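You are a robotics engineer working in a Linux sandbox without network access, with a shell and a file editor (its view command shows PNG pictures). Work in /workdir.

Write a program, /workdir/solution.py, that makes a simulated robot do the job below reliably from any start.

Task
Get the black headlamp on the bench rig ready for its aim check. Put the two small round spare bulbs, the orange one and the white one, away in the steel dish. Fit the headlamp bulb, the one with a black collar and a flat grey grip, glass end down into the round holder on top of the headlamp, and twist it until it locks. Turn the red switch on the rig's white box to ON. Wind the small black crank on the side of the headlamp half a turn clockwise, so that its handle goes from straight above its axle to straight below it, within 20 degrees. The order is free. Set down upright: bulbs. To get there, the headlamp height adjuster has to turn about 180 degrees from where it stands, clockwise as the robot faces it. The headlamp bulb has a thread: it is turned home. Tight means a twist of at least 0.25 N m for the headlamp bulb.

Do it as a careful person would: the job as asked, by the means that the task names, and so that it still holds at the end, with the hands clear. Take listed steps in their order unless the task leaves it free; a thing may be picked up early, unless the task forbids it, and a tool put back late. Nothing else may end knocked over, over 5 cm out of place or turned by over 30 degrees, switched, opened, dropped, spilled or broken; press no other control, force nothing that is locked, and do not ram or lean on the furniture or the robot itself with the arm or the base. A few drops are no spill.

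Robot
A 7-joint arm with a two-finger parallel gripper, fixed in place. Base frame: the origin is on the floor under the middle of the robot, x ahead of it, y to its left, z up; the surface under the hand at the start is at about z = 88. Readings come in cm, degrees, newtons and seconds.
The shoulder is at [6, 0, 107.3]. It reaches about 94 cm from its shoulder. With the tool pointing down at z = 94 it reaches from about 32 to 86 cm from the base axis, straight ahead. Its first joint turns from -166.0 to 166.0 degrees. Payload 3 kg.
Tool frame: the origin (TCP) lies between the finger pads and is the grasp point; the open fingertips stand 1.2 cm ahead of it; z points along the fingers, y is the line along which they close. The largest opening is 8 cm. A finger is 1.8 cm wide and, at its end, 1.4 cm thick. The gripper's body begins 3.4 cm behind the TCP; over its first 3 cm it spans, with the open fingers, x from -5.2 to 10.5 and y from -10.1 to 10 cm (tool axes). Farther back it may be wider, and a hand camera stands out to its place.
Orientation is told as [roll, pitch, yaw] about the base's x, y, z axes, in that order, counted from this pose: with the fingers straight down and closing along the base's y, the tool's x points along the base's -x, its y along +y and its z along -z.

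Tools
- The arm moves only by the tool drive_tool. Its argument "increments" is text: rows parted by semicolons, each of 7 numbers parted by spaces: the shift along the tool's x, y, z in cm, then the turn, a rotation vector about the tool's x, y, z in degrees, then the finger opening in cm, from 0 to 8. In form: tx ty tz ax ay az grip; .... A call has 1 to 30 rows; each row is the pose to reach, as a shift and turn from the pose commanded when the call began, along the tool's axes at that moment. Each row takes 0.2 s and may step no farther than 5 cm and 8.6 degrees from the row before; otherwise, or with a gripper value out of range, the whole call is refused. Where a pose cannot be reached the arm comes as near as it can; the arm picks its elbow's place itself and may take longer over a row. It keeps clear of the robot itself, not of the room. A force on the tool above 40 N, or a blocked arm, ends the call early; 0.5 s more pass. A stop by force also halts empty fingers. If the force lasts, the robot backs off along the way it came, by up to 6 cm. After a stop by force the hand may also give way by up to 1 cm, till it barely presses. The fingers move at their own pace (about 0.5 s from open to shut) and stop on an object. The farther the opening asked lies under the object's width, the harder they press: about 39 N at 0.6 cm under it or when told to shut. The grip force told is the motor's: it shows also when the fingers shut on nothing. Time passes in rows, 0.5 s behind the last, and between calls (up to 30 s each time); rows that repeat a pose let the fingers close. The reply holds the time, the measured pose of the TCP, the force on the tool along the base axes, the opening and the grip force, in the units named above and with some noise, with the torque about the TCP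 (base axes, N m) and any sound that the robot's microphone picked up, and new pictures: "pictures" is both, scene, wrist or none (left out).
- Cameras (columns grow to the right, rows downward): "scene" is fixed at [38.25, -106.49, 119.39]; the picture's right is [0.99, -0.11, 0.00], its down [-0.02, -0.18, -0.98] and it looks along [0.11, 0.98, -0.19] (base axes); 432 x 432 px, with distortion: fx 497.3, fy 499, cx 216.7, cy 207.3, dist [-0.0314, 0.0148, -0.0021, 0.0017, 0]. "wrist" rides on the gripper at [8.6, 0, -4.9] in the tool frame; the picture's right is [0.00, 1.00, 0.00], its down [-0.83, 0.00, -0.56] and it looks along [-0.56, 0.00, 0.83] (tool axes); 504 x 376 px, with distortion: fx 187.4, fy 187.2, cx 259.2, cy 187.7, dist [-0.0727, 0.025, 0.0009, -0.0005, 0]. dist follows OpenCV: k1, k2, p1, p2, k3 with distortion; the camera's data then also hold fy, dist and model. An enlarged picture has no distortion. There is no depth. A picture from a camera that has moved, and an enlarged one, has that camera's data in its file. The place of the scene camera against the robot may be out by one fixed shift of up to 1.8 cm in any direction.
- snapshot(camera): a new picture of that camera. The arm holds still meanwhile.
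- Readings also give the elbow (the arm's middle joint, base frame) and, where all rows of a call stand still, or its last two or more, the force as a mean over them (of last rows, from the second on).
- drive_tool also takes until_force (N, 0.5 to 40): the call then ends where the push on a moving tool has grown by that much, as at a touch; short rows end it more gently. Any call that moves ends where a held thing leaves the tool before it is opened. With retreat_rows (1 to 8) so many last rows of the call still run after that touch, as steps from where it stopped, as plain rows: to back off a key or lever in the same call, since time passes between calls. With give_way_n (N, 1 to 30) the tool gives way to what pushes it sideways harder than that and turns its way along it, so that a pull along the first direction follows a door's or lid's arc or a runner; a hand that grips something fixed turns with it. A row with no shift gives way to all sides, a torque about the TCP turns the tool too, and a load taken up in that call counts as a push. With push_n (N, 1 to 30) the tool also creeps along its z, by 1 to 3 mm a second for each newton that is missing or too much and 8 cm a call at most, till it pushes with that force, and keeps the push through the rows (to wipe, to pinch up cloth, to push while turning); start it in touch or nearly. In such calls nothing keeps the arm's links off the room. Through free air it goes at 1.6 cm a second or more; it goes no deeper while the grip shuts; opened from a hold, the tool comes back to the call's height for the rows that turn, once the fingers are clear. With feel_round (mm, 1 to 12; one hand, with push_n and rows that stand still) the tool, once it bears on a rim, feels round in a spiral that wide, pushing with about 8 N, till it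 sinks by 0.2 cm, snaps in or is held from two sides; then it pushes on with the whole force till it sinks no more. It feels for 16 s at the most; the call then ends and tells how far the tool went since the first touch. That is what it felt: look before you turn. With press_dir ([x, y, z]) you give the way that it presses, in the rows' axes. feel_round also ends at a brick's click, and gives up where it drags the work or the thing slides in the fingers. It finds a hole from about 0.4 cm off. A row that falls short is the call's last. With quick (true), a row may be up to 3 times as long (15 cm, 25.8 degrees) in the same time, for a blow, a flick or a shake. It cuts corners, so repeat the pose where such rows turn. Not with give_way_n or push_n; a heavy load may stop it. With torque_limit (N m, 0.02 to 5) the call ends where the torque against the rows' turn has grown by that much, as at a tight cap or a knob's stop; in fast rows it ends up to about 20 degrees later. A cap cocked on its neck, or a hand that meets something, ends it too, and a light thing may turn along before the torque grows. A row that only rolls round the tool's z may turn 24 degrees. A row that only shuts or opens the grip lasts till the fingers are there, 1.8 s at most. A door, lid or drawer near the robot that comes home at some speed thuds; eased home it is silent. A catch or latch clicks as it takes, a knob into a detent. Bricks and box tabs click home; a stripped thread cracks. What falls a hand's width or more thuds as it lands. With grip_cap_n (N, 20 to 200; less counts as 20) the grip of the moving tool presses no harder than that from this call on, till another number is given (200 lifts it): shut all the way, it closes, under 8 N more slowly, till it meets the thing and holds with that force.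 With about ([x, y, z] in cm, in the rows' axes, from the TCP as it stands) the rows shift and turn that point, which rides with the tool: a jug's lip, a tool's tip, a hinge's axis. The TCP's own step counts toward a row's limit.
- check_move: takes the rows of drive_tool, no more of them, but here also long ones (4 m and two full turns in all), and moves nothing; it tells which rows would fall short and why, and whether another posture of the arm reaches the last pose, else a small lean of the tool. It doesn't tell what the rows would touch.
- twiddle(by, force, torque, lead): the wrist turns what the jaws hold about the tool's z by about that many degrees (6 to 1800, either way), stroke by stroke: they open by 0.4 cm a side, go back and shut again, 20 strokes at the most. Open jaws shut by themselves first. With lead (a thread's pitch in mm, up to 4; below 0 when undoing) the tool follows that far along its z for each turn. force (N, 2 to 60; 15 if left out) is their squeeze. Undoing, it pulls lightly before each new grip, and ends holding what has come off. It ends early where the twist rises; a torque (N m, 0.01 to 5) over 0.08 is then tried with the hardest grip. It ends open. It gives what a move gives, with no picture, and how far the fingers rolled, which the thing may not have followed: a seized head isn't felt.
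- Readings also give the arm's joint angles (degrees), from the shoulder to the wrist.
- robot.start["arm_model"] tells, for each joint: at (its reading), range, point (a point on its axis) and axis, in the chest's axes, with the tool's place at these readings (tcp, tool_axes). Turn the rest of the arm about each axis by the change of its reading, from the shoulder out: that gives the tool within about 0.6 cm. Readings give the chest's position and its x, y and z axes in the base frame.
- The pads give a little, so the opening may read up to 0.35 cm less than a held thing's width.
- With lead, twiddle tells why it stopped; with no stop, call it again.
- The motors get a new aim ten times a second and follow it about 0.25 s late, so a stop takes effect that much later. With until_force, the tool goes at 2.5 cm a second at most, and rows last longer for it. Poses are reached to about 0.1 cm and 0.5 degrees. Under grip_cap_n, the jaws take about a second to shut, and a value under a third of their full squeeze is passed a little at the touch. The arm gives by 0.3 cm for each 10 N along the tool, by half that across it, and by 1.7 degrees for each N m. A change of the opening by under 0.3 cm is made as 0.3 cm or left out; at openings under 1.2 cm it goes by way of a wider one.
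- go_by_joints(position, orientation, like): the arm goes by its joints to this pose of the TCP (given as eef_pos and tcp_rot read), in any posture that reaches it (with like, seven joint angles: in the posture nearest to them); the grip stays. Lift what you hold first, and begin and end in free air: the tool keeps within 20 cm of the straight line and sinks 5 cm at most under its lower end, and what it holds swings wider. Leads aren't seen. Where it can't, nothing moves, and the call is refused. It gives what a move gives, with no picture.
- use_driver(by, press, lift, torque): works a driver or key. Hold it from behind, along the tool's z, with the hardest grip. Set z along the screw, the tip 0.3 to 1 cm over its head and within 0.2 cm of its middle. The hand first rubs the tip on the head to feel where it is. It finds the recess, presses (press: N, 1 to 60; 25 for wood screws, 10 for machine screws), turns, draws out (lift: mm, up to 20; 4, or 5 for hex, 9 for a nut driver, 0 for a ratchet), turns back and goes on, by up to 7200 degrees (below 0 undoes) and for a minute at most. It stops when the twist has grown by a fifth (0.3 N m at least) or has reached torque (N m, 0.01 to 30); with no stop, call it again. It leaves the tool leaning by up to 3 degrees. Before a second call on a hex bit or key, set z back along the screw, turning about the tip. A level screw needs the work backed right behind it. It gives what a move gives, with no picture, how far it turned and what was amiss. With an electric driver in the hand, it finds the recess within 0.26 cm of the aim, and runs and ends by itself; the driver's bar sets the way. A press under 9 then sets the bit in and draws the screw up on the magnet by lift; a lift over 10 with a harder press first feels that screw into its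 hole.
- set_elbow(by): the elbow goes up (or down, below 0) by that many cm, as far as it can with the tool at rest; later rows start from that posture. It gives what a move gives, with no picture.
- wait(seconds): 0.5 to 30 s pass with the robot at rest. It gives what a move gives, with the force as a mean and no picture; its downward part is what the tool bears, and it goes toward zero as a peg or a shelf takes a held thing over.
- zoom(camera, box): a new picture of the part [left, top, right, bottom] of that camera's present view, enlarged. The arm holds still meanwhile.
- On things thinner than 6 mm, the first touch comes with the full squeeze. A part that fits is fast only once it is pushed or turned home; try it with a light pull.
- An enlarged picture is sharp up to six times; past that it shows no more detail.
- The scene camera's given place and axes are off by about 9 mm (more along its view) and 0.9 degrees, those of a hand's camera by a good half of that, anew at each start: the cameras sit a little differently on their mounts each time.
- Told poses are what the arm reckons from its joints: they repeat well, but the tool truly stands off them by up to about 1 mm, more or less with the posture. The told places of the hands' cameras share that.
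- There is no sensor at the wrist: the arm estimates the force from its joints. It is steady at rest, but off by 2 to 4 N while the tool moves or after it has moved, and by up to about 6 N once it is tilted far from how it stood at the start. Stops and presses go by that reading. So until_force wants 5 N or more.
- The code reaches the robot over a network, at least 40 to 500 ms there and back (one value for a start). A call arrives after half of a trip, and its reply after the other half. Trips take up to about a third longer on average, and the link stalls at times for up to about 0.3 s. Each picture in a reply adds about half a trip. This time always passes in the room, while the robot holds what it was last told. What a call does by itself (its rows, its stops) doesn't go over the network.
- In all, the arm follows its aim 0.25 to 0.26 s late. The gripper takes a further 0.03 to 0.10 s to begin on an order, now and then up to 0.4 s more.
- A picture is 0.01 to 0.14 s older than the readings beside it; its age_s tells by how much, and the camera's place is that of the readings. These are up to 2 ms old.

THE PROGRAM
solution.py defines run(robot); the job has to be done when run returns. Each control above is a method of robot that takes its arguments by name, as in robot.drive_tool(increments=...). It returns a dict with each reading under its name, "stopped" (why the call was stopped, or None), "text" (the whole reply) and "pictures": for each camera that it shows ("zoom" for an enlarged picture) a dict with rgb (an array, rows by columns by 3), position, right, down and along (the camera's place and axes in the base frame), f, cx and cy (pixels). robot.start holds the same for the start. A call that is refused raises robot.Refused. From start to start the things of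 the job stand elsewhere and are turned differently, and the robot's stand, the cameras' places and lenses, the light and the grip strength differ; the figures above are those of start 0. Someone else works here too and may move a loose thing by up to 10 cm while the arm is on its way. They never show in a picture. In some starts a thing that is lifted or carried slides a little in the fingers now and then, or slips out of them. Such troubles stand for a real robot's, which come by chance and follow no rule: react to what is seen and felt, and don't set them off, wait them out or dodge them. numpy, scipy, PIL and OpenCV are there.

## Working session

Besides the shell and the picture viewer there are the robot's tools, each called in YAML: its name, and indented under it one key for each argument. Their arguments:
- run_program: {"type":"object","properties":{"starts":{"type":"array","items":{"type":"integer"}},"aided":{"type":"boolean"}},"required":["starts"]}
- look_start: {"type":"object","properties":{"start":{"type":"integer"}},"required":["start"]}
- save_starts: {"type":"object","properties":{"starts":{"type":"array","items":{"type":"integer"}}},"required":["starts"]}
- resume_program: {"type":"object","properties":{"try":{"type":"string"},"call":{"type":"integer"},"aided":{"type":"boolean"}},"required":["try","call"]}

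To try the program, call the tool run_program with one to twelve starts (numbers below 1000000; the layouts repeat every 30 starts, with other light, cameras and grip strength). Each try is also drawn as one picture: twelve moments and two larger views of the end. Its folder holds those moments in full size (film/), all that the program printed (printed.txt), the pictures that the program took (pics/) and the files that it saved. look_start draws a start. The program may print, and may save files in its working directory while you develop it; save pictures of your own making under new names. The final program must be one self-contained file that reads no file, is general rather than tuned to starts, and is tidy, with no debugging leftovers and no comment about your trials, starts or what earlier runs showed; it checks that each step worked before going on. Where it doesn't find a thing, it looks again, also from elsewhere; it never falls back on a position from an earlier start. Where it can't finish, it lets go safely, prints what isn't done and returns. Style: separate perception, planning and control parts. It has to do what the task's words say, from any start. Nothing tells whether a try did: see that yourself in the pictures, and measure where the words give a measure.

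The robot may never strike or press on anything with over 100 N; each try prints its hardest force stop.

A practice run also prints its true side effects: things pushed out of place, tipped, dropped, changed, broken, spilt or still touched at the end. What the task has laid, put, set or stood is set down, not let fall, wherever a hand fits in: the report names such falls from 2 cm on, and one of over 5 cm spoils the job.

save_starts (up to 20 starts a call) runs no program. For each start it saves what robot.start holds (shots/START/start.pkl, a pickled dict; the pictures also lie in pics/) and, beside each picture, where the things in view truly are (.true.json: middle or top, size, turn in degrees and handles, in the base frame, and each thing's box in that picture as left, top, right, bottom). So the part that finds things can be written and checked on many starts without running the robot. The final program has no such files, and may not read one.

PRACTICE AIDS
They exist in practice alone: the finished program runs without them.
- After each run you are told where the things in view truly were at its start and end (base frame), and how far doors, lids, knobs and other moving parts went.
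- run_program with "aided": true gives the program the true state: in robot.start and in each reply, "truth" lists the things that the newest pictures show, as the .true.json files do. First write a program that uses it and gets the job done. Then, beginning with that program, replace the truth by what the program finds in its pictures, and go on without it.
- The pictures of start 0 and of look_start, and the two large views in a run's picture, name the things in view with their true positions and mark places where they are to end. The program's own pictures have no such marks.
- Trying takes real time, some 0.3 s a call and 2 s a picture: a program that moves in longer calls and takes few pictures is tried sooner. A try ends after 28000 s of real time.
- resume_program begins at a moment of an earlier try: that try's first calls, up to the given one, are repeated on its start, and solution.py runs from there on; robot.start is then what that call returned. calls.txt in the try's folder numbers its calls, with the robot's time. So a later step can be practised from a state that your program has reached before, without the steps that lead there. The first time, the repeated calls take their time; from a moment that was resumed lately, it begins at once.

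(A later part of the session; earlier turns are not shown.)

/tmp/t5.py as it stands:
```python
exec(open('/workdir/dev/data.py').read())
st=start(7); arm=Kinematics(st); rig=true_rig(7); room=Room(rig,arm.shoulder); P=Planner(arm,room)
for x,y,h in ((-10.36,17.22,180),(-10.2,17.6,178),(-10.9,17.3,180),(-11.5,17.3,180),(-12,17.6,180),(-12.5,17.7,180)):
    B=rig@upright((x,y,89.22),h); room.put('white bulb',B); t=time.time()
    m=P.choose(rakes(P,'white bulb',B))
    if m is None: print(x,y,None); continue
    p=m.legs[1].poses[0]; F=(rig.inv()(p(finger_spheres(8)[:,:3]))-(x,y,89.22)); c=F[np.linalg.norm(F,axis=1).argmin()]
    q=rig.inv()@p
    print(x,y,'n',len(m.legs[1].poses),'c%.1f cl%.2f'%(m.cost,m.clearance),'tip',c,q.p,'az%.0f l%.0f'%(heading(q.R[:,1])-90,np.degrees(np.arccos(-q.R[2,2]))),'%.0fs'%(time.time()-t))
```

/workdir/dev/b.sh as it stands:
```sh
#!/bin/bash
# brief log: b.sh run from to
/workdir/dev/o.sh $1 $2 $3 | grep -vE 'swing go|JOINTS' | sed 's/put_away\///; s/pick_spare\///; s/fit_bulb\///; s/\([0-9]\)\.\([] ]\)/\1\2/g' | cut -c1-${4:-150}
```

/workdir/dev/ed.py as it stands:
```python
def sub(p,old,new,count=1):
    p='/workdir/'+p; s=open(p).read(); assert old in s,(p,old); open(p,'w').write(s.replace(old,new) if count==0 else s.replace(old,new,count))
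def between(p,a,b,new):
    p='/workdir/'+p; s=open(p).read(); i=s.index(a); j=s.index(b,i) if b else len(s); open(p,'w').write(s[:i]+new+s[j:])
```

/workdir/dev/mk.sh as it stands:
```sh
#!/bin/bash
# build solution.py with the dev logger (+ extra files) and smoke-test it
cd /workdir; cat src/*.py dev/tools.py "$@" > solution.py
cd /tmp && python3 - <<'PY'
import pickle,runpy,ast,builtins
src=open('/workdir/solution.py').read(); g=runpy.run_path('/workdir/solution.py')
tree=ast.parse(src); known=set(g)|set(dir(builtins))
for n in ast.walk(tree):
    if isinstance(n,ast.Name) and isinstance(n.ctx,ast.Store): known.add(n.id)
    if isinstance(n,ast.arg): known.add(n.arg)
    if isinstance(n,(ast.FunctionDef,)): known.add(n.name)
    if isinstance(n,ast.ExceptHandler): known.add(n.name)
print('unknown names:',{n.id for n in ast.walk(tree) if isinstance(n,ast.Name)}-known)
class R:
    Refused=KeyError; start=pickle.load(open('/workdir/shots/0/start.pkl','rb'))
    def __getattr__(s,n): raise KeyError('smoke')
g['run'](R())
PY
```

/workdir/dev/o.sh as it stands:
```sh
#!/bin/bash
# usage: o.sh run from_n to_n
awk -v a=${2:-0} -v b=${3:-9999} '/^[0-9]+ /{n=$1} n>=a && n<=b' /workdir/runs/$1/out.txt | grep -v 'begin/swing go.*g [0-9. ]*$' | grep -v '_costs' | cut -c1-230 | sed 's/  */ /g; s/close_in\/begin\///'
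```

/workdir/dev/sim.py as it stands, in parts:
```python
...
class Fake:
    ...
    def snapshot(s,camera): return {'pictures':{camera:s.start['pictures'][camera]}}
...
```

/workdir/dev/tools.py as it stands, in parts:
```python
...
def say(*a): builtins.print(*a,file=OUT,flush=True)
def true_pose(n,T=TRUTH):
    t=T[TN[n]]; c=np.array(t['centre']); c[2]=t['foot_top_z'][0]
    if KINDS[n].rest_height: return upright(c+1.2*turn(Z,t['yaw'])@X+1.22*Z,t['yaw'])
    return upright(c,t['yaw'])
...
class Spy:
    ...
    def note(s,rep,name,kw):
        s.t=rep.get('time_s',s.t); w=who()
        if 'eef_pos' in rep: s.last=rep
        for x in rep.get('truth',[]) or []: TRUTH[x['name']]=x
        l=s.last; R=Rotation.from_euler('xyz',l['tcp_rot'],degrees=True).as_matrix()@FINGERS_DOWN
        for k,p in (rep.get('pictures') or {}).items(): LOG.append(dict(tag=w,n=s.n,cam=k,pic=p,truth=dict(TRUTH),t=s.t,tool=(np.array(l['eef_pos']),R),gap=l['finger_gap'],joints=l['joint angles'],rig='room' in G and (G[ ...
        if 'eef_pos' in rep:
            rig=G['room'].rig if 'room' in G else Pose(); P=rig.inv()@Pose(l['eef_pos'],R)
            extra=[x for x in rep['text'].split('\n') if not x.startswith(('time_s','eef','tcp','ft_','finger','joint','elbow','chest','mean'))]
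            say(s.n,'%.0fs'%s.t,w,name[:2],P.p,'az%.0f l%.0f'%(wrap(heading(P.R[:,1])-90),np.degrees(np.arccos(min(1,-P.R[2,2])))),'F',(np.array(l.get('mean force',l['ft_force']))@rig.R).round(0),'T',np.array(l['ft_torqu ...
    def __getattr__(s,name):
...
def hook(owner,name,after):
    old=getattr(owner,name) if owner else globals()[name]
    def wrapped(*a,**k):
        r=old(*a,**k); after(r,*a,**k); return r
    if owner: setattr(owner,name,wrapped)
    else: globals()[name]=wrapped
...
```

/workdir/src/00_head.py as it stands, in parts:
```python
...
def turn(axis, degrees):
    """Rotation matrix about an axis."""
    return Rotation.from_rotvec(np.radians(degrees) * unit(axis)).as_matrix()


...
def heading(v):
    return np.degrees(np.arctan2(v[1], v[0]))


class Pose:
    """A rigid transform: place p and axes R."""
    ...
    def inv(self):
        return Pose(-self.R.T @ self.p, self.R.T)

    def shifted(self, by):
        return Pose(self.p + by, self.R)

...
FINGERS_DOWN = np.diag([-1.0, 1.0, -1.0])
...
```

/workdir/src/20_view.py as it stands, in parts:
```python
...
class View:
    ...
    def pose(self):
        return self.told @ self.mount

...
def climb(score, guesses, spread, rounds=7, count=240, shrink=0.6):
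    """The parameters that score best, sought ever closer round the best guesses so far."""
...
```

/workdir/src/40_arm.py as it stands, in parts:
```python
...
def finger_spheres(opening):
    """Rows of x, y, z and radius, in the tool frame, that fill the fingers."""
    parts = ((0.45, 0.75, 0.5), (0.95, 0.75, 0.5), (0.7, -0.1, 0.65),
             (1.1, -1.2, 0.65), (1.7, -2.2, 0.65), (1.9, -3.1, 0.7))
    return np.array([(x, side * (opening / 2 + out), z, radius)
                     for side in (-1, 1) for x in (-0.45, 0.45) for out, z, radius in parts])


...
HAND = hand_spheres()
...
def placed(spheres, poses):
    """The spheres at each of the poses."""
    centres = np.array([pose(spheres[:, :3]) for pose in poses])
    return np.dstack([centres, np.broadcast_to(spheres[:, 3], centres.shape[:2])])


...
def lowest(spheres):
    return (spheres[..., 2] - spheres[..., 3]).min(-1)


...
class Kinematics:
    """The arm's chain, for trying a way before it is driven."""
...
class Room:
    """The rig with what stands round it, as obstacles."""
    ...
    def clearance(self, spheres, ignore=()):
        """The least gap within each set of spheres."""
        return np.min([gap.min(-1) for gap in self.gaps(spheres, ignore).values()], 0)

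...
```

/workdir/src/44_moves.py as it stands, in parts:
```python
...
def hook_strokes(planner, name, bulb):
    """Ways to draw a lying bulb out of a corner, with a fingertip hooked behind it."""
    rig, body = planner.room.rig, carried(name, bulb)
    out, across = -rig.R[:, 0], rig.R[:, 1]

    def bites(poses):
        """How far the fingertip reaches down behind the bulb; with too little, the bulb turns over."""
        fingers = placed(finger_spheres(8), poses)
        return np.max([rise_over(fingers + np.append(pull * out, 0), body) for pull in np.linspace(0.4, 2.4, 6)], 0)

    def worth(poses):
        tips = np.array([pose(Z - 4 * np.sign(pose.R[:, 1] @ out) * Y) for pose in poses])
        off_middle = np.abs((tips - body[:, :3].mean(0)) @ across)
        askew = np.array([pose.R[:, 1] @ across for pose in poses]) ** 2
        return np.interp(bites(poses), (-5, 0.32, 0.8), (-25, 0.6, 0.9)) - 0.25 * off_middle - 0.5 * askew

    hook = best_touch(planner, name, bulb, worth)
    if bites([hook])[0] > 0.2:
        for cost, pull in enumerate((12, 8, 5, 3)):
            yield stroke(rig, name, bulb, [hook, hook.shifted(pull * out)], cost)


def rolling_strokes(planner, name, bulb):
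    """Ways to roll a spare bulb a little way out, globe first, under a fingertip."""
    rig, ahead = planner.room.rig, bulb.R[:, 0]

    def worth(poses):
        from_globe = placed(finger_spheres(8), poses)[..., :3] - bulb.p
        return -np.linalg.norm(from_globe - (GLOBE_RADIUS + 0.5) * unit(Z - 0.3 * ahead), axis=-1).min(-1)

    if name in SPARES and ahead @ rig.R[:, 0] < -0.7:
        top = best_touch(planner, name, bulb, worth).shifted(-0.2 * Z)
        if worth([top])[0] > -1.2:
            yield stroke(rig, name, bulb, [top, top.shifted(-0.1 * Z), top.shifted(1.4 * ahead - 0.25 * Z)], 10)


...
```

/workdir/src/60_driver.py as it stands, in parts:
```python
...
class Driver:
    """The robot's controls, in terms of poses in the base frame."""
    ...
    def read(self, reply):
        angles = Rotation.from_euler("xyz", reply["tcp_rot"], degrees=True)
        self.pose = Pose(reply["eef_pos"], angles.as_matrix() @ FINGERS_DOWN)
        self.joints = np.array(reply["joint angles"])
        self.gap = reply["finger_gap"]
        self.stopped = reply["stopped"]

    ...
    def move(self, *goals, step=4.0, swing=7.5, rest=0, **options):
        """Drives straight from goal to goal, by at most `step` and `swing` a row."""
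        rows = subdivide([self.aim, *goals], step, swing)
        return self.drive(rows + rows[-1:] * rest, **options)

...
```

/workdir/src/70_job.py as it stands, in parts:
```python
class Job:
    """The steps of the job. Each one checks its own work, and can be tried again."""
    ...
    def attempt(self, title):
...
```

```bash
cd /workdir; python3 - <<'E'
exec(open('/workdir/dev/ed.py').read())
between('src/44_moves.py','    def bites(poses):','    def worth(poses):','''    def bites(poses):
        """How deep the fingertip's way cuts into the bulb; with too little, the bulb turns over."""
        drawn = placed(body, [Pose(-pull * out) for pull in np.linspace(0.4, 2.4, 6)]).reshape(-1, 4)
        fingers = placed(finger_spheres(8), poses)[:, :, None]
        apart = np.linalg.norm(fingers[..., :3] - drawn[:, :3], axis=-1)
        return (fingers[..., 3] + drawn[:, 3] - apart).max((1, 2))

''')
sub('src/44_moves.py','if bites([hook])[0] > 0.2:','if bites([hook])[0] > 0.25:')
sub('src/44_moves.py','if worth([top])[0] > -1.2:','if worth([top])[0] > -1.5:')
sub('/../tmp/t5.py','(-12.5,17.7,180))','(-12.5,17.7,180),(-13,17.7,180),(-13.5,17.7,180),(-17.7,13.1,85),(-16.5,13.9,-48),(-24.6,31.4,34))')
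E
timeout 500 python3 /tmp/t5.py; cat > dev/only.py <<'E'
def _only(r,s,*a): s.steps={k:v for k,v in s.steps.items() if 'white' in k}; s.ROUNDS=1; s.TRIES=3
hook(Job,'__init__',_only)
def _co(s): return [t for t in s.steps if not s.attempt(t)]
Job.carry_out=_co
E
dev/mk.sh dev/only.py
```

```text
-10.36 17.22 n 3 c16.1 cl0.40 tip [-0.12 -0.78  1.52] [-15.27  14.96  90.36] az-261 l22 2s
-10.2 17.6 n 3 c16.4 cl0.36 tip [-0.36 -1.14  1.56] [-15.34  14.94  90.39] az-260 l22 2s
-10.9 17.3 n 3 c16.0 cl0.40 tip [-0.33 -0.77  1.62] [-15.48  15.02  90.46] az-259 l23 2s
-11.5 17.3 n 3 c16.0 cl0.40 tip [-0.29 -0.46  1.43] [-16.01  15.19  90.4 ] az-258 l24 2s
-12 17.6 n 3 c15.9 cl0.42 tip [-0.22 -0.49  1.43] [-16.4   15.36  90.48] az-256 l25 2s
-12.5 17.7 n 2 c6.1 cl0.39 tip [ 0.81 -1.28  0.81] [-15.95  14.87  90.15] az-258 l20 2s
-13 17.7 n 2 c5.6 cl0.45 tip [ 0.99 -1.05  0.95] [-16.24  15.02  90.21] az-258 l22 2s
-13.5 17.7 n 2 c6.0 cl0.40 tip [ 1.17 -0.61  1.1 ] [-16.51  15.34  90.27] az-256 l24 2s
-17.7 13.1 n 2 c0.4 cl1.20 tip [1.66 0.49 0.76] [-20.44  12.5   90.17] az-262 l7 1s
-16.5 13.9 n 2 c0.7 cl1.21 tip [1.59 0.78 0.42] [-19.27  13.48  90.07] az-251 l15 1s
-24.6 31.4 n 2 c4.2 cl1.21 tip [-0.06 -1.72  0.03] [-26.3   33.66  90.68] az22 l35 1s
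unknown names: set()
Nothing is done: drive_tool was refused ('smoke').
```

run_program:
  starts: [37]
  aided: true

```text
start 37: the program ran to its end; ended at 880 s after 509 calls; force stops 0; side effects: none; picture: runs/027_start37/film.png
truly, at the start (base frame, cm): indicator bulb middle [27.4, 31.0, 89.2], turned 95.0 degrees; steel parts dish middle [64.6, 5.0, 90.1], turned -106.0 degrees; brake light bulb middle [49.9, 60.4, 89.2], turned -136.0 degrees; headlamp bulb holder middle [68.6, 54.4, 106.4], turned 135.0 degrees; headlamp rig switch middle [81.8, 19.6, 96.0], turned to 0.0 degrees (shut 0.0, open 90.0); headlamp height adjuster middle [57.7, 42.1, 101.3], turned to -0.0 degrees (shut 0.0, open 360.0); headlamp bulb middle [49.5, 28.3, 91.1], turned -45.0 degrees
truly, at the end (base frame, cm): indicator bulb middle [27.4, 31.0, 89.2], turned 95.0 degrees; steel parts dish middle [64.6, 5.0, 90.1], turned -106.0 degrees; brake light bulb middle [50.0, 60.5, 89.2], turned -136.0 degrees; headlamp bulb holder middle [68.6, 54.4, 106.4], turned 135.0 degrees; headlamp rig switch middle [81.8, 19.6, 96.0], turned to 0.0 degrees (shut 0.0, open 90.0); headlamp height adjuster middle [57.7, 42.1, 101.3], turned to -0.0 degrees (shut 0.0, open 360.0); alternator load dial middle [36.9, 57.4, 97.0], turned to 0.0 degrees (shut 0.0, open 120.0); belt tension knob middle [30.2, 64.1, 106.0], turned to -0.0 degrees (shut 0.0, open 90.0); alternator rig switch middle [30.2, 64.1, 97.0], turned to 0.0 degrees (shut 0.0, open 90.0); headlamp bulb middle [49.5, 28.3, 91.1], turned -45.0 degrees; rig alternator pulley middle [24.0, 82.0, 99.5], turned to 0.0 degrees (shut 0.0, open 360.0)
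truly, parts that move: headlamp rig switch turns from 0 (shut) to 90 (open) degrees: 0 at the start, 0 to 0 on the way, 0 at the end; headlamp height adjuster turns from 0 (shut) to 360 (open) degrees: -0 at the start, -0 to -0 on the way, -0 at the end; belt tension knob turns from 0 (shut) to 90 (open) degrees: -0 at the start, -0 to -0 on the way, -0 at the end; alternator load dial turns from 0 (shut) to 120 (open) degrees: 0 at the start, 0 to 0 on the way, 0 at the end; alternator rig switch turns from 0 (shut) to 90 (open) degrees: 0 at the start, 0 to 0 on the way, 0 at the end; headlamp reflector turns from 0 (shut) to 360 (open) degrees: -0 at the start, -0 to -0 on the way, -0 at the end; battery load tester load 10 s button slides from 0 (shut) to 6 (open) mm: -0 at the start, -0 to -0 on the way, -0 at the end; rig alternator pulley turns from 0 (shut) to 360 (open) degrees: 0 at the start, 0 to 0 on the way, 0 at the end
Trying to put the white bulb away: the white bulb stays in its corner.
Trying to put the white bulb away: the white bulb stays in its corner.
Trying to put the white bulb away: the white bulb stays in its corner.
Not done: put the white bulb away.
tilts {'o': 0, 'w': 0, 'd': 0, 'h': 0}
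```

```bash
cd /workdir; r=$(ls runs | tail -1); dev/b.sh $r 38 200 150 | grep -v 'set_fingers' | head -70
```

```text
 measure_rig [0.62, 0.62] 
 RIG err [-0.02 -0.01 0 ] -0.50
 NOTE orange bulb [-45.01 13.12 89.22] 52 err [0.04 0.01 0 ] 2 tilt 0 q ['o0.64', 'o0.42']
 NOTE white bulb [-10.16 17.22 89.22] -176 err [-0.18 0.14 0 ] 5 tilt 0 q ['w0.69', 'w0.38', 'w0.37']
 NOTE dish [-37.39 -32.36 88 ] -45 err [-0.13 -0.04 0 ] -74 tilt 0 q ['d0.56']
 NOTE headlamp bulb [-31.99 -5.22 88 ] 90 err [-0.04 -0.07 0 ] -0 tilt 0 q ['h0.60', 'h0.43', 'f0.39']
 plan ['close_in', 'begin'] None
 plan ['close_in', 'begin'] c16.4 cl0.4
 NOTE white bulb [-10.32 17.43 89.22] -178 err [-0.02 -0.06 0 ] 2 tilt 0 q ['w0.67']
 plan ['close_in', 'begin'] c16.0 cl0.4
 NOTE white bulb [-10.34 17.43 89.22] -178 err [ 0.01 -0.06 0 ] 2 tilt 0 q ['w0.67']
49 81s _co/pick_up/rake/reach dr [-15.18 14.93 92.22] az99 l22 F [-2 -0 2] T [-0.09 -0.25 -0.05] g 8.0 0.0
50 84s _co/pick_up/rake dr [-15.14 14.91 90.54] az99 l22 F [-1 0 4] T [-0.15 0.08 0.07] g 8.0 0.1
51 85s _co/pick_up/rake dr [-16.41 14.86 90.53] az99 l22 F [ 5 -1 6] T [-0.11 0.15 0.23] g 7.94 0.1
52 87s _co/pick_up/rake dr [-16.61 14.87 94.19] az99 l22 F [-1 -1 2] T [-0.1 -0.14 0.02] g 8.0 0.1
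 NOTE white bulb [-10.25 17.41 89.22] -180 err [-0.08 -0.05 0 ] 1 tilt 0 q ['w0.49', 'w0.49']
 plan ['close_in', 'begin'] None
 plan ['close_in', 'begin'] c16.0 cl0.4
 NOTE white bulb [-10.34 17.43 89.22] -178 err [ 0 -0.07 0 ] 2 tilt 0 q ['w0.67']
 plan ['close_in', 'begin'] c16.3 cl0.4
 NOTE white bulb [-10.38 17.39 89.22] -178 err [ 0.05 -0.02 0 ] 2 tilt 0 q ['w0.67']
70 116s _co/pick_up/rake/reach dr [-15.37 14.92 92.21] az100 l22 F [ 1 -1 2] T [-0.02 0.08 0.17] g 8.0 0.1
71 119s _co/pick_up/rake dr [-15.35 14.9 90.46] az100 l22 F [ 1 -0 4] T [-0.09 0.18 0.17] g 8.0 0.1 stopped in row 10: the force on the tool changed b
72 121s _co/pick_up/rake dr [-16.49 14.79 90.48] az100 l22 F [5 1 7] T [-0.21 0.17 0.14] g 7.9 0.1
73 122s _co/pick_up/rake dr [-16.78 14.88 94.12] az100 l22 F [-1 -1 -0] T [ 0 -0.13 0 ] g 8.0 0.1
 NOTE white bulb [-10.17 17.42 89.22] -180 err [-0.17 -0.06 0 ] 1 tilt 0 q ['w0.49', 'w0.49']
 plan ['close_in', 'begin'] None
 plan ['close_in', 'begin'] c15.9 cl0.4
 NOTE white bulb [-10.38 17.39 89.22] -178 err [ 0.05 -0.02 0 ] 2 tilt 0 q ['w0.67']
89 148s _co/pick_up/rake/reach dr [-15.41 14.78 92.2 ] az101 l21 F [ 0 -1 2] T [ 0.02 -0.04 0.01] g 8.0 0.1
90 151s _co/pick_up/rake dr [-15.39 14.75 90.47] az101 l21 F [ 1 -0 6] T [-0.11 0.33 0.1 ] g 8.0 0.0
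91 153s _co/pick_up/rake dr [-16.49 14.67 90.48] az101 l21 F [ 8 -2 8] T [0.02 0.36 0.27] g 7.9 0.2
92 154s _co/pick_up/rake dr [-16.75 14.7 94.09] az101 l21 F [0 1 2] T [-0.19 -0.05 0 ] g 8.0 0.1
 NOTE white bulb [-10.19 17.41 89.22] -180 err [-0.15 -0.05 0 ] 1 tilt 0 q ['w0.50', 'w0.49']
 plan ['close_in', 'begin'] None
 plan ['close_in', 'begin'] c16.0 cl0.4
 NOTE white bulb [-10.33 17.6 89.22] -178 err [-0.01 -0.24 0 ] 2 tilt 0 q ['w0.67']
108 180s _co/pick_up/rake/reach dr [-15.19 14.97 92.23] az101 l22 F [-1 1 -0] T [-0.1 -0.23 -0.1 ] g 8.0 0.0
109 182s _co/pick_up/rake dr [-15.17 15 90.58] az101 l22 F [-1 1 0] T [-0.17 -0.14 0 ] g 8.0 0.1 stopped in row 10: the force on the tool changed by a
110 184s _co/pick_up/rake dr [-16.38 14.87 90.56] az101 l22 F [ 7 -0 6] T [-0.12 0.09 0.12] g 7.9 0.0
111 186s _co/pick_up/rake dr [-16.69 14.88 94.23] az101 l22 F [-1 -0 0] T [-0.06 -0.14 0.02] g 8.0 0.0
 NOTE white bulb [-10.22 17.38 89.22] -180 err [-0.12 -0.01 0 ] 1 tilt 0 q ['w0.49', 'w0.49']
 plan ['close_in', 'begin'] None
 plan ['close_in', 'begin'] c16.1 cl0.4
 NOTE white bulb [-10.38 17.39 89.22] -178 err [ 0.05 -0.03 0 ] 2 tilt 0 q ['w0.67']
 plan ['close_in', 'begin'] c16.1 cl0.4
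 NOTE white bulb [-10.34 17.45 89.22] -178 err [ 0.01 -0.09 0 ] 2 tilt 0 q ['w0.67']
129 216s _co/pick_up/rake/reach dr [-15.28 15 92.24] az99 l22 F [1 1 0] T [-0.21 0.03 -0.01] g 8.0 0.1
130 219s _co/pick_up/rake dr [-15.23 15 90.46] az99 l22 F [-1 -0 2] T [-0.11 -0.04 0.08] g 8.0 0.1 stopped in row 10: the force on the tool changed by
131 221s _co/pick_up/rake dr [-16.48 14.94 90.47] az100 l21 F [ 4 -0 6] T [-0.15 0.05 0.08] g 7.9 0.0
132 222s _co/pick_up/rake dr [-16.65 15 94.1 ] az100 l22 F [0 1 1] T [-0.21 0.01 -0.02] g 8.0 0.1
 NOTE white bulb [-10.16 17.45 89.22] -180 err [-0.17 -0.1 0 ] -0 tilt 0 q ['w0.49', 'w0.49']
 plan ['close_in', 'begin'] None
 plan ['close_in', 'begin'] c15.9 cl0.4
 NOTE white bulb [-10.36 17.43 89.22] -178 err [ 0.03 -0.08 0 ] 1 tilt 0 q ['w0.67']
 plan ['close_in', 'begin'] c16.0 cl0.4
 NOTE white bulb [-10.29 17.43 89.22] -178 err [-0.05 -0.09 0 ] 1 tilt 0 q ['w0.67']
150 251s _co/pick_up/rake/reach dr [-15.19 14.99 92.23] az100 l22 F [-1 1 2] T [-0.07 -0.18 -0.05] g 8.0 0.0
151 254s _co/pick_up/rake dr [-15.15 14.99 90.54] az100 l22 F [-1 1 5] T [-0.22 0.08 -0.03] g 8.0 0.1
152 256s _co/pick_up/rake dr [-16.35 14.92 90.53] az100 l22 F [ 6 -0 10] T [-0.16 0.23 0.1 ] g 7.9 0.1
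153 257s _co/pick_up/rake dr [-16.68 14.93 94.2 ] az100 l22 F [ 1 -2 1] T [0.18 0.12 0.06] g 8.0 0.1
 NOTE white bulb [-10.23 17.41 89.22] -180 err [-0.11 -0.07 0 ] -0 tilt 0 q ['w0.49', 'w0.49']
 plan ['close_in', 'begin'] None
 plan ['close_in', 'begin'] c16.0 cl0.4
 NOTE white bulb [-10.34 17.42 89.22] -178 err [ 0 -0.08 0 ] 1 tilt 0 q ['w0.67']
 plan ['close_in', 'begin'] c16.0 cl0.4
 NOTE white bulb [-10.36 17.4 89.22] -178 err [ 0.02 -0.06 0 ] 1 tilt 0 q ['w0.67']
171 287s _co/pick_up/rake/reach dr [-15.36 14.97 92.18] az99 l22 F [-0 -2 2] T [-0.03 -0.08 -0.03] g 8.0 0.0
172 289s _co/pick_up/rake dr [-15.33 14.96 90.46] az99 l22 F [-1 -2 3] T [0.02 0.02 0.13] g 8.0 0.1 stopped in row 10: the force on the tool changed b
173 291s _co/pick_up/rake dr [-16.44 14.84 90.52] az100 l22 F [ 6 -2 7] T [0.07 0.13 0.16] g 7.9 0.1
```

```bash
cd /workdir; grep -n -m3 'drive_tool' <(sed -n '46,60p' runs/027_start37/calls.txt) | cut -c1-100; sed -n '44,52p' runs/027_start37/calls.txt | cut -c1-80; cat > dev/flank.py <<'E'
def fast_spheres(tr,tip,rig):
    R=Rotation.from_euler('ZY',np.column_stack([tr[:,0],-tr[:,1]]),degrees=True).as_matrix()@FINGERS_DOWN@Rotation.from_euler('x',tr[:,2:3],degrees=True).as_matrix()
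    S=np.vstack([HAND,finger_spheres(8)]); C=np.einsum('nij,kj->nki',R,S[:,:3])
    p=np.asarray(tip)-R@np.array([-0.9,-5.4,1.0])
    return np.dstack([rig(C+p[:,None]),np.broadcast_to(S[:,3],C.shape[:2])]),p,R
def edge_pose(room,tip,lift=0.3):
    def merit(tr):
        S=fast_spheres(tr,tip,room.rig)[0]
        return np.minimum(room.clearance(S,('bench',)),lowest(S)-88-lift)
    b,m=climb(merit,list(itertools.product(range(80,121,5),range(5,40,5),(-5,0,5,10))),(3,3,3),12,200,0.7)
    S,p,R=fast_spheres(b[None],tip,room.rig); return room.rig@Pose(p[0],R[0]),m,b
def go_(robot):
    driver, arm = Driver(robot), Kinematics(robot.start)
    rig=Pose((68.59,54.45,0),turn(Z,45)); room=Room(rig,arm.shoulder)
    def state(tag):
        F=np.array(robot.last['ft_force'])@rig.R; T=np.array(robot.last['ft_torque'])@rig.R
        robot.snapshot(camera='wrist'); t=TRUTH['brake light bulb']; B=rig.inv()@true_pose('white bulb')
        say('BULB',tag,'edge',rig.inv()(driver.pose((-0.9,-5.4,1.0))),'F',F.round(0),T.round(1),'|',B.p[:2],'h%.0f'%heading(B.R[:,0]),'tilt',t['tilt'],t['foot_top_z']); return B
    B=state('start')
    if MODE=='top':
        for k in range(2):
            P,m,b=edge_pose(room,(B.p[0]+0.0,B.p[1]-0.1,90.6),0.9); say('BULB plan',m,b)
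            driver.move(P.shifted(rig.R@(-4,0,1.5)),P.shifted(1.2*Z),step=0.5,until_force=8)
            driver.move(P.shifted(-0.6*Z),step=0.15,until_force=6); state('touch'); Q=driver.pose
            for d in (0.4,0.8,1.2,1.6,2.0):
                driver.move(Q.shifted(rig.R@(-d,0,-0.15-0.12*d*d)),step=0.2,until_force=15); state('d%.1f'%d)
            driver.move(driver.pose.shifted(2*Z),step=0.5); B=state('up')
    else:
        for k in range(3):
            r=1.22; c=np.array([B.p[0],19-r,89.1]); th0=np.radians(12)
            def at(phi,press): return c+(-r*phi-(r-press)*np.sin(th0+phi),-(r-press)*np.cos(th0+phi),0)
            P,m,b=edge_pose(room,at(0,0)); say('BULB plan',m,b)
            driver.move(P.shifted(rig.R@(-3,-0.9,2.5)),P.shifted(rig.R@(-2.5,-0.9,0)),P.shifted(rig.R@(-1.5,-0.7,0)),step=0.5,until_force=8)
            driver.move(P.shifted(rig.R@(-0.5,-0.5,0)),P.shifted(rig.R@(0,0.15,0)),step=0.1,until_force=6); state('touch'); off=driver.pose.p-P.p
            for phi in (0,15,30,45,60):
                Q,m,b=edge_pose(room,at(np.radians(phi),0.13))
                driver.move(Q.shifted(off),step=0.15,swing=1.5,until_force=15); state('phi%d m%.2f'%(phi,m))
            driver.move(driver.pose.shifted(rig.R@(-1.0,-0.5,0)),step=0.5); B=state('off')
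E
echo "MODE='top'" > /tmp/mode.py; dev/mk.sh dev/flank.py /tmp/mode.py 2>&1 | head -2
```

```text
3:48 76.3 s drive_tool
4:49 80.9 s drive_tool
5:50 83.5 s drive_tool
44 72.1 s go_by_joints
45 72.2 s zoom
46 75.2 s go_by_joints
47 75.3 s zoom
48 76.3 s drive_tool
49 80.9 s drive_tool
50 83.5 s drive_tool
51 85.2 s drive_tool
52 86.6 s drive_tool
unknown names: set()
EXC KeyError: 'smoke'
```

resume_program:
  try: "027_start37"
  call: 48
  aided: true

```text
start 37: the program ran to its end; ended at 76 s after 0 calls; force stops 0; side effects: none; picture: runs/028_start37/film.png
truly, at the start (base frame, cm): indicator bulb middle [27.4, 31.0, 89.2], turned 95.0 degrees; steel parts dish middle [64.6, 5.0, 90.1], turned -106.0 degrees; brake light bulb middle [49.9, 60.4, 89.2], turned -136.0 degrees; headlamp bulb holder middle [68.6, 54.4, 106.4], turned 135.0 degrees; headlamp rig switch middle [81.8, 19.6, 96.0], turned to 0.0 degrees (shut 0.0, open 90.0); headlamp height adjuster middle [57.7, 42.1, 101.3], turned to -0.0 degrees (shut 0.0, open 360.0); headlamp bulb middle [49.5, 28.3, 91.1], turned -45.0 degrees
truly, at the end (base frame, cm): indicator bulb middle [27.4, 31.0, 89.2], turned 95.0 degrees; steel parts dish middle [64.6, 5.0, 90.1], turned -106.0 degrees; brake light bulb middle [49.9, 60.4, 89.2], turned -136.0 degrees; headlamp bulb holder middle [68.6, 54.4, 106.4], turned 135.0 degrees; headlamp rig switch middle [81.8, 19.6, 96.0], turned to 0.0 degrees (shut 0.0, open 90.0); headlamp height adjuster middle [57.7, 42.1, 101.3], turned to -0.0 degrees (shut 0.0, open 360.0); alternator load dial middle [36.9, 57.4, 97.0], turned to 0.0 degrees (shut 0.0, open 120.0); alternator rig switch middle [30.2, 64.1, 97.0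], turned to 0.0 degrees (shut 0.0, open 90.0); headlamp bulb middle [49.5, 28.3, 91.1], turned -45.0 degrees
truly, parts that move: headlamp rig switch turns from 0 (shut) to 90 (open) degrees: 0 at the start, 0 to 0 on the way, 0 at the end; headlamp height adjuster turns from 0 (shut) to 360 (open) degrees: -0 at the start, -0 to -0 on the way, -0 at the end; belt tension knob turns from 0 (shut) to 90 (open) degrees: -0 at the start, -0 to -0 on the way, -0 at the end; alternator load dial turns from 0 (shut) to 120 (open) degrees: 0 at the start, 0 to 0 on the way, 0 at the end; alternator rig switch turns from 0 (shut) to 90 (open) degrees: 0 at the start, 0 to 0 on the way, 0 at the end; headlamp reflector turns from 0 (shut) to 360 (open) degrees: -0 at the start, -0 to -0 on the way, -0 at the end; battery load tester load 10 s button slides from 0 (shut) to 6 (open) mm: -0 at the start, -0 to -0 on the way, -0 at the end; pulley drawer slides from 0 (shut) to 400 (open) mm: 0 at the start, 0 to 0 on the way, 0 at the end
EXC KeyError: 'wrist'
tilts {'o': 0, 'w': 0, 'd': 0, 'h': 0}
```

```bash
cd /workdir; r=$(ls runs | tail -1); grep -E 'BULB|Error|line' runs/$r/out.txt | sed 's/  */ /g' | cut -c1-170; echo "MODE='flank'" > /tmp/mode.py; dev/mk.sh dev/flank.py /tmp/mode.py >/dev/null 2>&1
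```

```text
 File "solution.py", line 2037, in run
 File "solution.py", line 2054, in go_
 File "solution.py", line 1998, in wrapped
 File "solution.py", line 1402, in __init__
KeyError: 'wrist'
PRINT EXC KeyError: 'wrist'
```

resume_program:
  try: "027_start37"
  call: 48
  aided: true

```text
start 37: the program ran to its end; ended at 76 s after 0 calls; force stops 0; side effects: none; picture: runs/029_start37/film.png
truly, at the start (base frame, cm): indicator bulb middle [27.4, 31.0, 89.2], turned 95.0 degrees; steel parts dish middle [64.6, 5.0, 90.1], turned -106.0 degrees; brake light bulb middle [49.9, 60.4, 89.2], turned -136.0 degrees; headlamp bulb holder middle [68.6, 54.4, 106.4], turned 135.0 degrees; headlamp rig switch middle [81.8, 19.6, 96.0], turned to 0.0 degrees (shut 0.0, open 90.0); headlamp height adjuster middle [57.7, 42.1, 101.3], turned to -0.0 degrees (shut 0.0, open 360.0); headlamp bulb middle [49.5, 28.3, 91.1], turned -45.0 degrees
truly, at the end (base frame, cm): indicator bulb middle [27.4, 31.0, 89.2], turned 95.0 degrees; steel parts dish middle [64.6, 5.0, 90.1], turned -106.0 degrees; brake light bulb middle [49.9, 60.4, 89.2], turned -136.0 degrees; headlamp bulb holder middle [68.6, 54.4, 106.4], turned 135.0 degrees; headlamp rig switch middle [81.8, 19.6, 96.0], turned to 0.0 degrees (shut 0.0, open 90.0); headlamp height adjuster middle [57.7, 42.1, 101.3], turned to -0.0 degrees (shut 0.0, open 360.0); alternator load dial middle [36.9, 57.4, 97.0], turned to 0.0 degrees (shut 0.0, open 120.0); alternator rig switch middle [30.2, 64.1, 97.0], turned to 0.0 degrees (shut 0.0, open 90.0); headlamp bulb middle [49.5, 28.3, 91.1], turned -45.0 degrees
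truly, parts that move: headlamp rig switch turns from 0 (shut) to 90 (open) degrees: 0 at the start, 0 to 0 on the way, 0 at the end; headlamp height adjuster turns from 0 (shut) to 360 (open) degrees: -0 at the start, -0 to -0 on the way, -0 at the end; alternator load dial turns from 0 (shut) to 120 (open) degrees: 0 at the start, 0 to 0 on the way, 0 at the end; alternator rig switch turns from 0 (shut) to 90 (open) degrees: 0 at the start, 0 to 0 on the way, 0 at the end
EXC KeyError: 'wrist'
tilts {'o': 0, 'w': 0, 'd': 0, 'h': 0}
```

```bash
cd /workdir; r=$(ls runs | tail -1); grep -E 'BULB|Error|line' runs/$r/out.txt | sed 's/  */ /g' | cut -c1-170
```

```text
 File "solution.py", line 2037, in run
 File "solution.py", line 2054, in go_
 File "solution.py", line 1998, in wrapped
 File "solution.py", line 1402, in __init__
KeyError: 'wrist'
PRINT EXC KeyError: 'wrist'
```

```bash
cd /workdir; python3 - <<'E'
exec(open('/workdir/dev/ed.py').read())
sub('dev/flank.py',"    driver, arm = Driver(robot), Kinematics(robot.start)\n    rig=Pose((68.59,54.45,0),turn(Z,45)); room=Room(rig,arm.shoulder)",
"    robot.start=dict(robot.start,pictures=robot.snapshot(camera='wrist')['pictures']); driver=Driver(robot)\n    rig=Pose((68.59,54.45,0),turn(Z,45)); room=Room(rig,np.array([6,0,107.3]))")
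E
echo "MODE='top'" > /tmp/mode.py; dev/mk.sh dev/flank.py /tmp/mode.py >/dev/null 2>&1
```

```text
(no output)
```

resume_program:
  try: "027_start37"
  call: 48
  aided: true

```text
start 37: the program ran to its end; ended at 106 s after 32 calls; force stops 0; side effects: none; picture: runs/030_start37/film.png
truly, at the start (base frame, cm): indicator bulb middle [27.4, 31.0, 89.2], turned 95.0 degrees; steel parts dish middle [64.6, 5.0, 90.1], turned -106.0 degrees; brake light bulb middle [49.9, 60.4, 89.2], turned -136.0 degrees; headlamp bulb holder middle [68.6, 54.4, 106.4], turned 135.0 degrees; headlamp rig switch middle [81.8, 19.6, 96.0], turned to 0.0 degrees (shut 0.0, open 90.0); headlamp height adjuster middle [57.7, 42.1, 101.3], turned to -0.0 degrees (shut 0.0, open 360.0); headlamp bulb middle [49.5, 28.3, 91.1], turned -45.0 degrees
truly, at the end (base frame, cm): indicator bulb middle [27.4, 31.0, 89.2], turned 95.0 degrees; steel parts dish middle [64.6, 5.0, 90.1], turned -106.0 degrees; brake light bulb middle [50.2, 60.6, 89.2], turned -138.0 degrees; headlamp bulb holder middle [68.6, 54.4, 106.4], turned 135.0 degrees; headlamp rig switch middle [81.8, 19.6, 96.0], turned to 0.0 degrees (shut 0.0, open 90.0); headlamp height adjuster middle [57.7, 42.1, 101.3], turned to -0.0 degrees (shut 0.0, open 360.0); alternator load dial middle [36.9, 57.4, 97.0], turned to 0.0 degrees (shut 0.0, open 120.0); alternator rig switch middle [30.2, 64.1, 97.0], turned to 0.0 degrees (shut 0.0, open 90.0); headlamp bulb middle [49.5, 28.3, 91.1], turned -45.0 degrees
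truly, parts that move: headlamp rig switch turns from 0 (shut) to 90 (open) degrees: 0 at the start, 0 to 0 on the way, 0 at the end; headlamp height adjuster turns from 0 (shut) to 360 (open) degrees: -0 at the start, -0 to -0 on the way, -0 at the end; alternator load dial turns from 0 (shut) to 120 (open) degrees: 0 at the start, 0 to 0 on the way, 0 at the end; alternator rig switch turns from 0 (shut) to 90 (open) degrees: 0 at the start, 0 to 0 on the way, 0 at the end
tilts {'o': 0, 'w': 0, 'd': 0, 'h': 0}
```

```bash
cd /workdir; r=$(ls runs | tail -1); grep -E 'BULB|Error|line' runs/$r/out.txt | sed 's/  */ /g' | cut -c1-170; echo "MODE='flank'" > /tmp/mode.py; dev/mk.sh dev/flank.py /tmp/mode.py >/dev/null 2>&1
```

```text
BULB start edge [-16.87 17.06 97.67] F [ 1. 0. -0.] [-0.1 -0. 0.1] | [-10.21 17.44] h179 tilt 0 [88.0, 90.5]
BULB plan 0.1128056696878289 [97.21 22.8 4.76]
4 84s dr [-15.4 15.73 90.99] az95 l24 F [-0. -1. 1.] T [ 0.01 -0.1 0.02] g 8.0 0.1 stopped in row 10: the force on the tool changed by as much as was asked; the commanded
BULB touch edge [-10.11 17.44 90.88] F [-0. -1. 1.] [ 0. -0.1 0. ] | [-10.07 17.42] h-180 tilt 0 [88.0, 90.5]
BULB d0.4 edge [-10.54 17.37 90.68] F [ 1. -1. 0.] [0. 0. 0.1] | [-10. 17.39] h178 tilt 0 [88.0, 90.5]
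BULB d0.8 edge [-10.92 17.4 90.67] F [ 0. -1. 1.] [-0. -0. 0.] | [-9.85 17.42] h177 tilt 0 [88.0, 90.5]
BULB d1.2 edge [-11.33 17.4 90.52] F [ 1. -0. 0.] [-0. 0. 0.] | [-9.85 17.42] h177 tilt 0 [88.0, 90.5]
BULB d1.6 edge [-11.75 17.38 90.43] F [2. 0. 1.] [-0.2 0.1 0.1] | [-9.85 17.42] h177 tilt 0 [88.0, 90.5]
BULB d2.0 edge [-12.18 17.37 90.23] F [ 1. -0. 2.] [-0.1 0.1 0.2] | [-9.85 17.42] h177 tilt 0 [88.0, 90.5]
BULB up edge [-12.25 17.37 92.2 ] F [-0. 1. 1.] [-0.2 -0. 0.1] | [-9.85 17.42] h177 tilt 0 [88.0, 90.5]
BULB plan 0.059638648939431604 [95.94 22.95 5.07]
19 98s dr [-15.2 15.69 91.14] az94 l23 F [-1. 1. 0.] T [-0.19 -0.09 -0.04] g 8.0 0.0 stopped in row 7: the force on the tool changed by as much as was asked; the commande
BULB touch edge [-9.86 17.26 91. ] F [-1. 1. 0.] [-0.2 -0.1 -0. ] | [-9.85 17.42] h177 tilt 0 [88.0, 90.5]
BULB d0.4 edge [-10.27 17.25 90.9 ] F [-1. 1. 1.] [-0.2 -0.1 0. ] | [-9.85 17.42] h177 tilt 0 [88.0, 90.5]
BULB d0.8 edge [-10.65 17.26 90.85] F [1. 1. 1.] [-0.1 0. 0. ] | [-9.85 17.42] h177 tilt 0 [88.0, 90.5]
BULB d1.2 edge [-11.06 17.21 90.78] F [1. 2. 1.] [-0.2 0.1 0. ] | [-9.85 17.42] h177 tilt 0 [88.0, 90.5]
BULB d1.6 edge [-11.49 17.23 90.59] F [1. 1. 0.] [-0.2 0.1 0.1] | [-9.85 17.42] h177 tilt 0 [88.0, 90.5]
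BULB d2.0 edge [-11.9 17.29 90.38] F [ 1. -0. -0.] [-0. 0.1 0.1] | [-9.85 17.42] h177 tilt 0 [88.0, 90.5]
BULB up edge [-11.86 17.35 92.44] F [2. 0. 2.] [-0.1 0.2 0.2] | [-9.85 17.42] h177 tilt 0 [88.0, 90.5]
```

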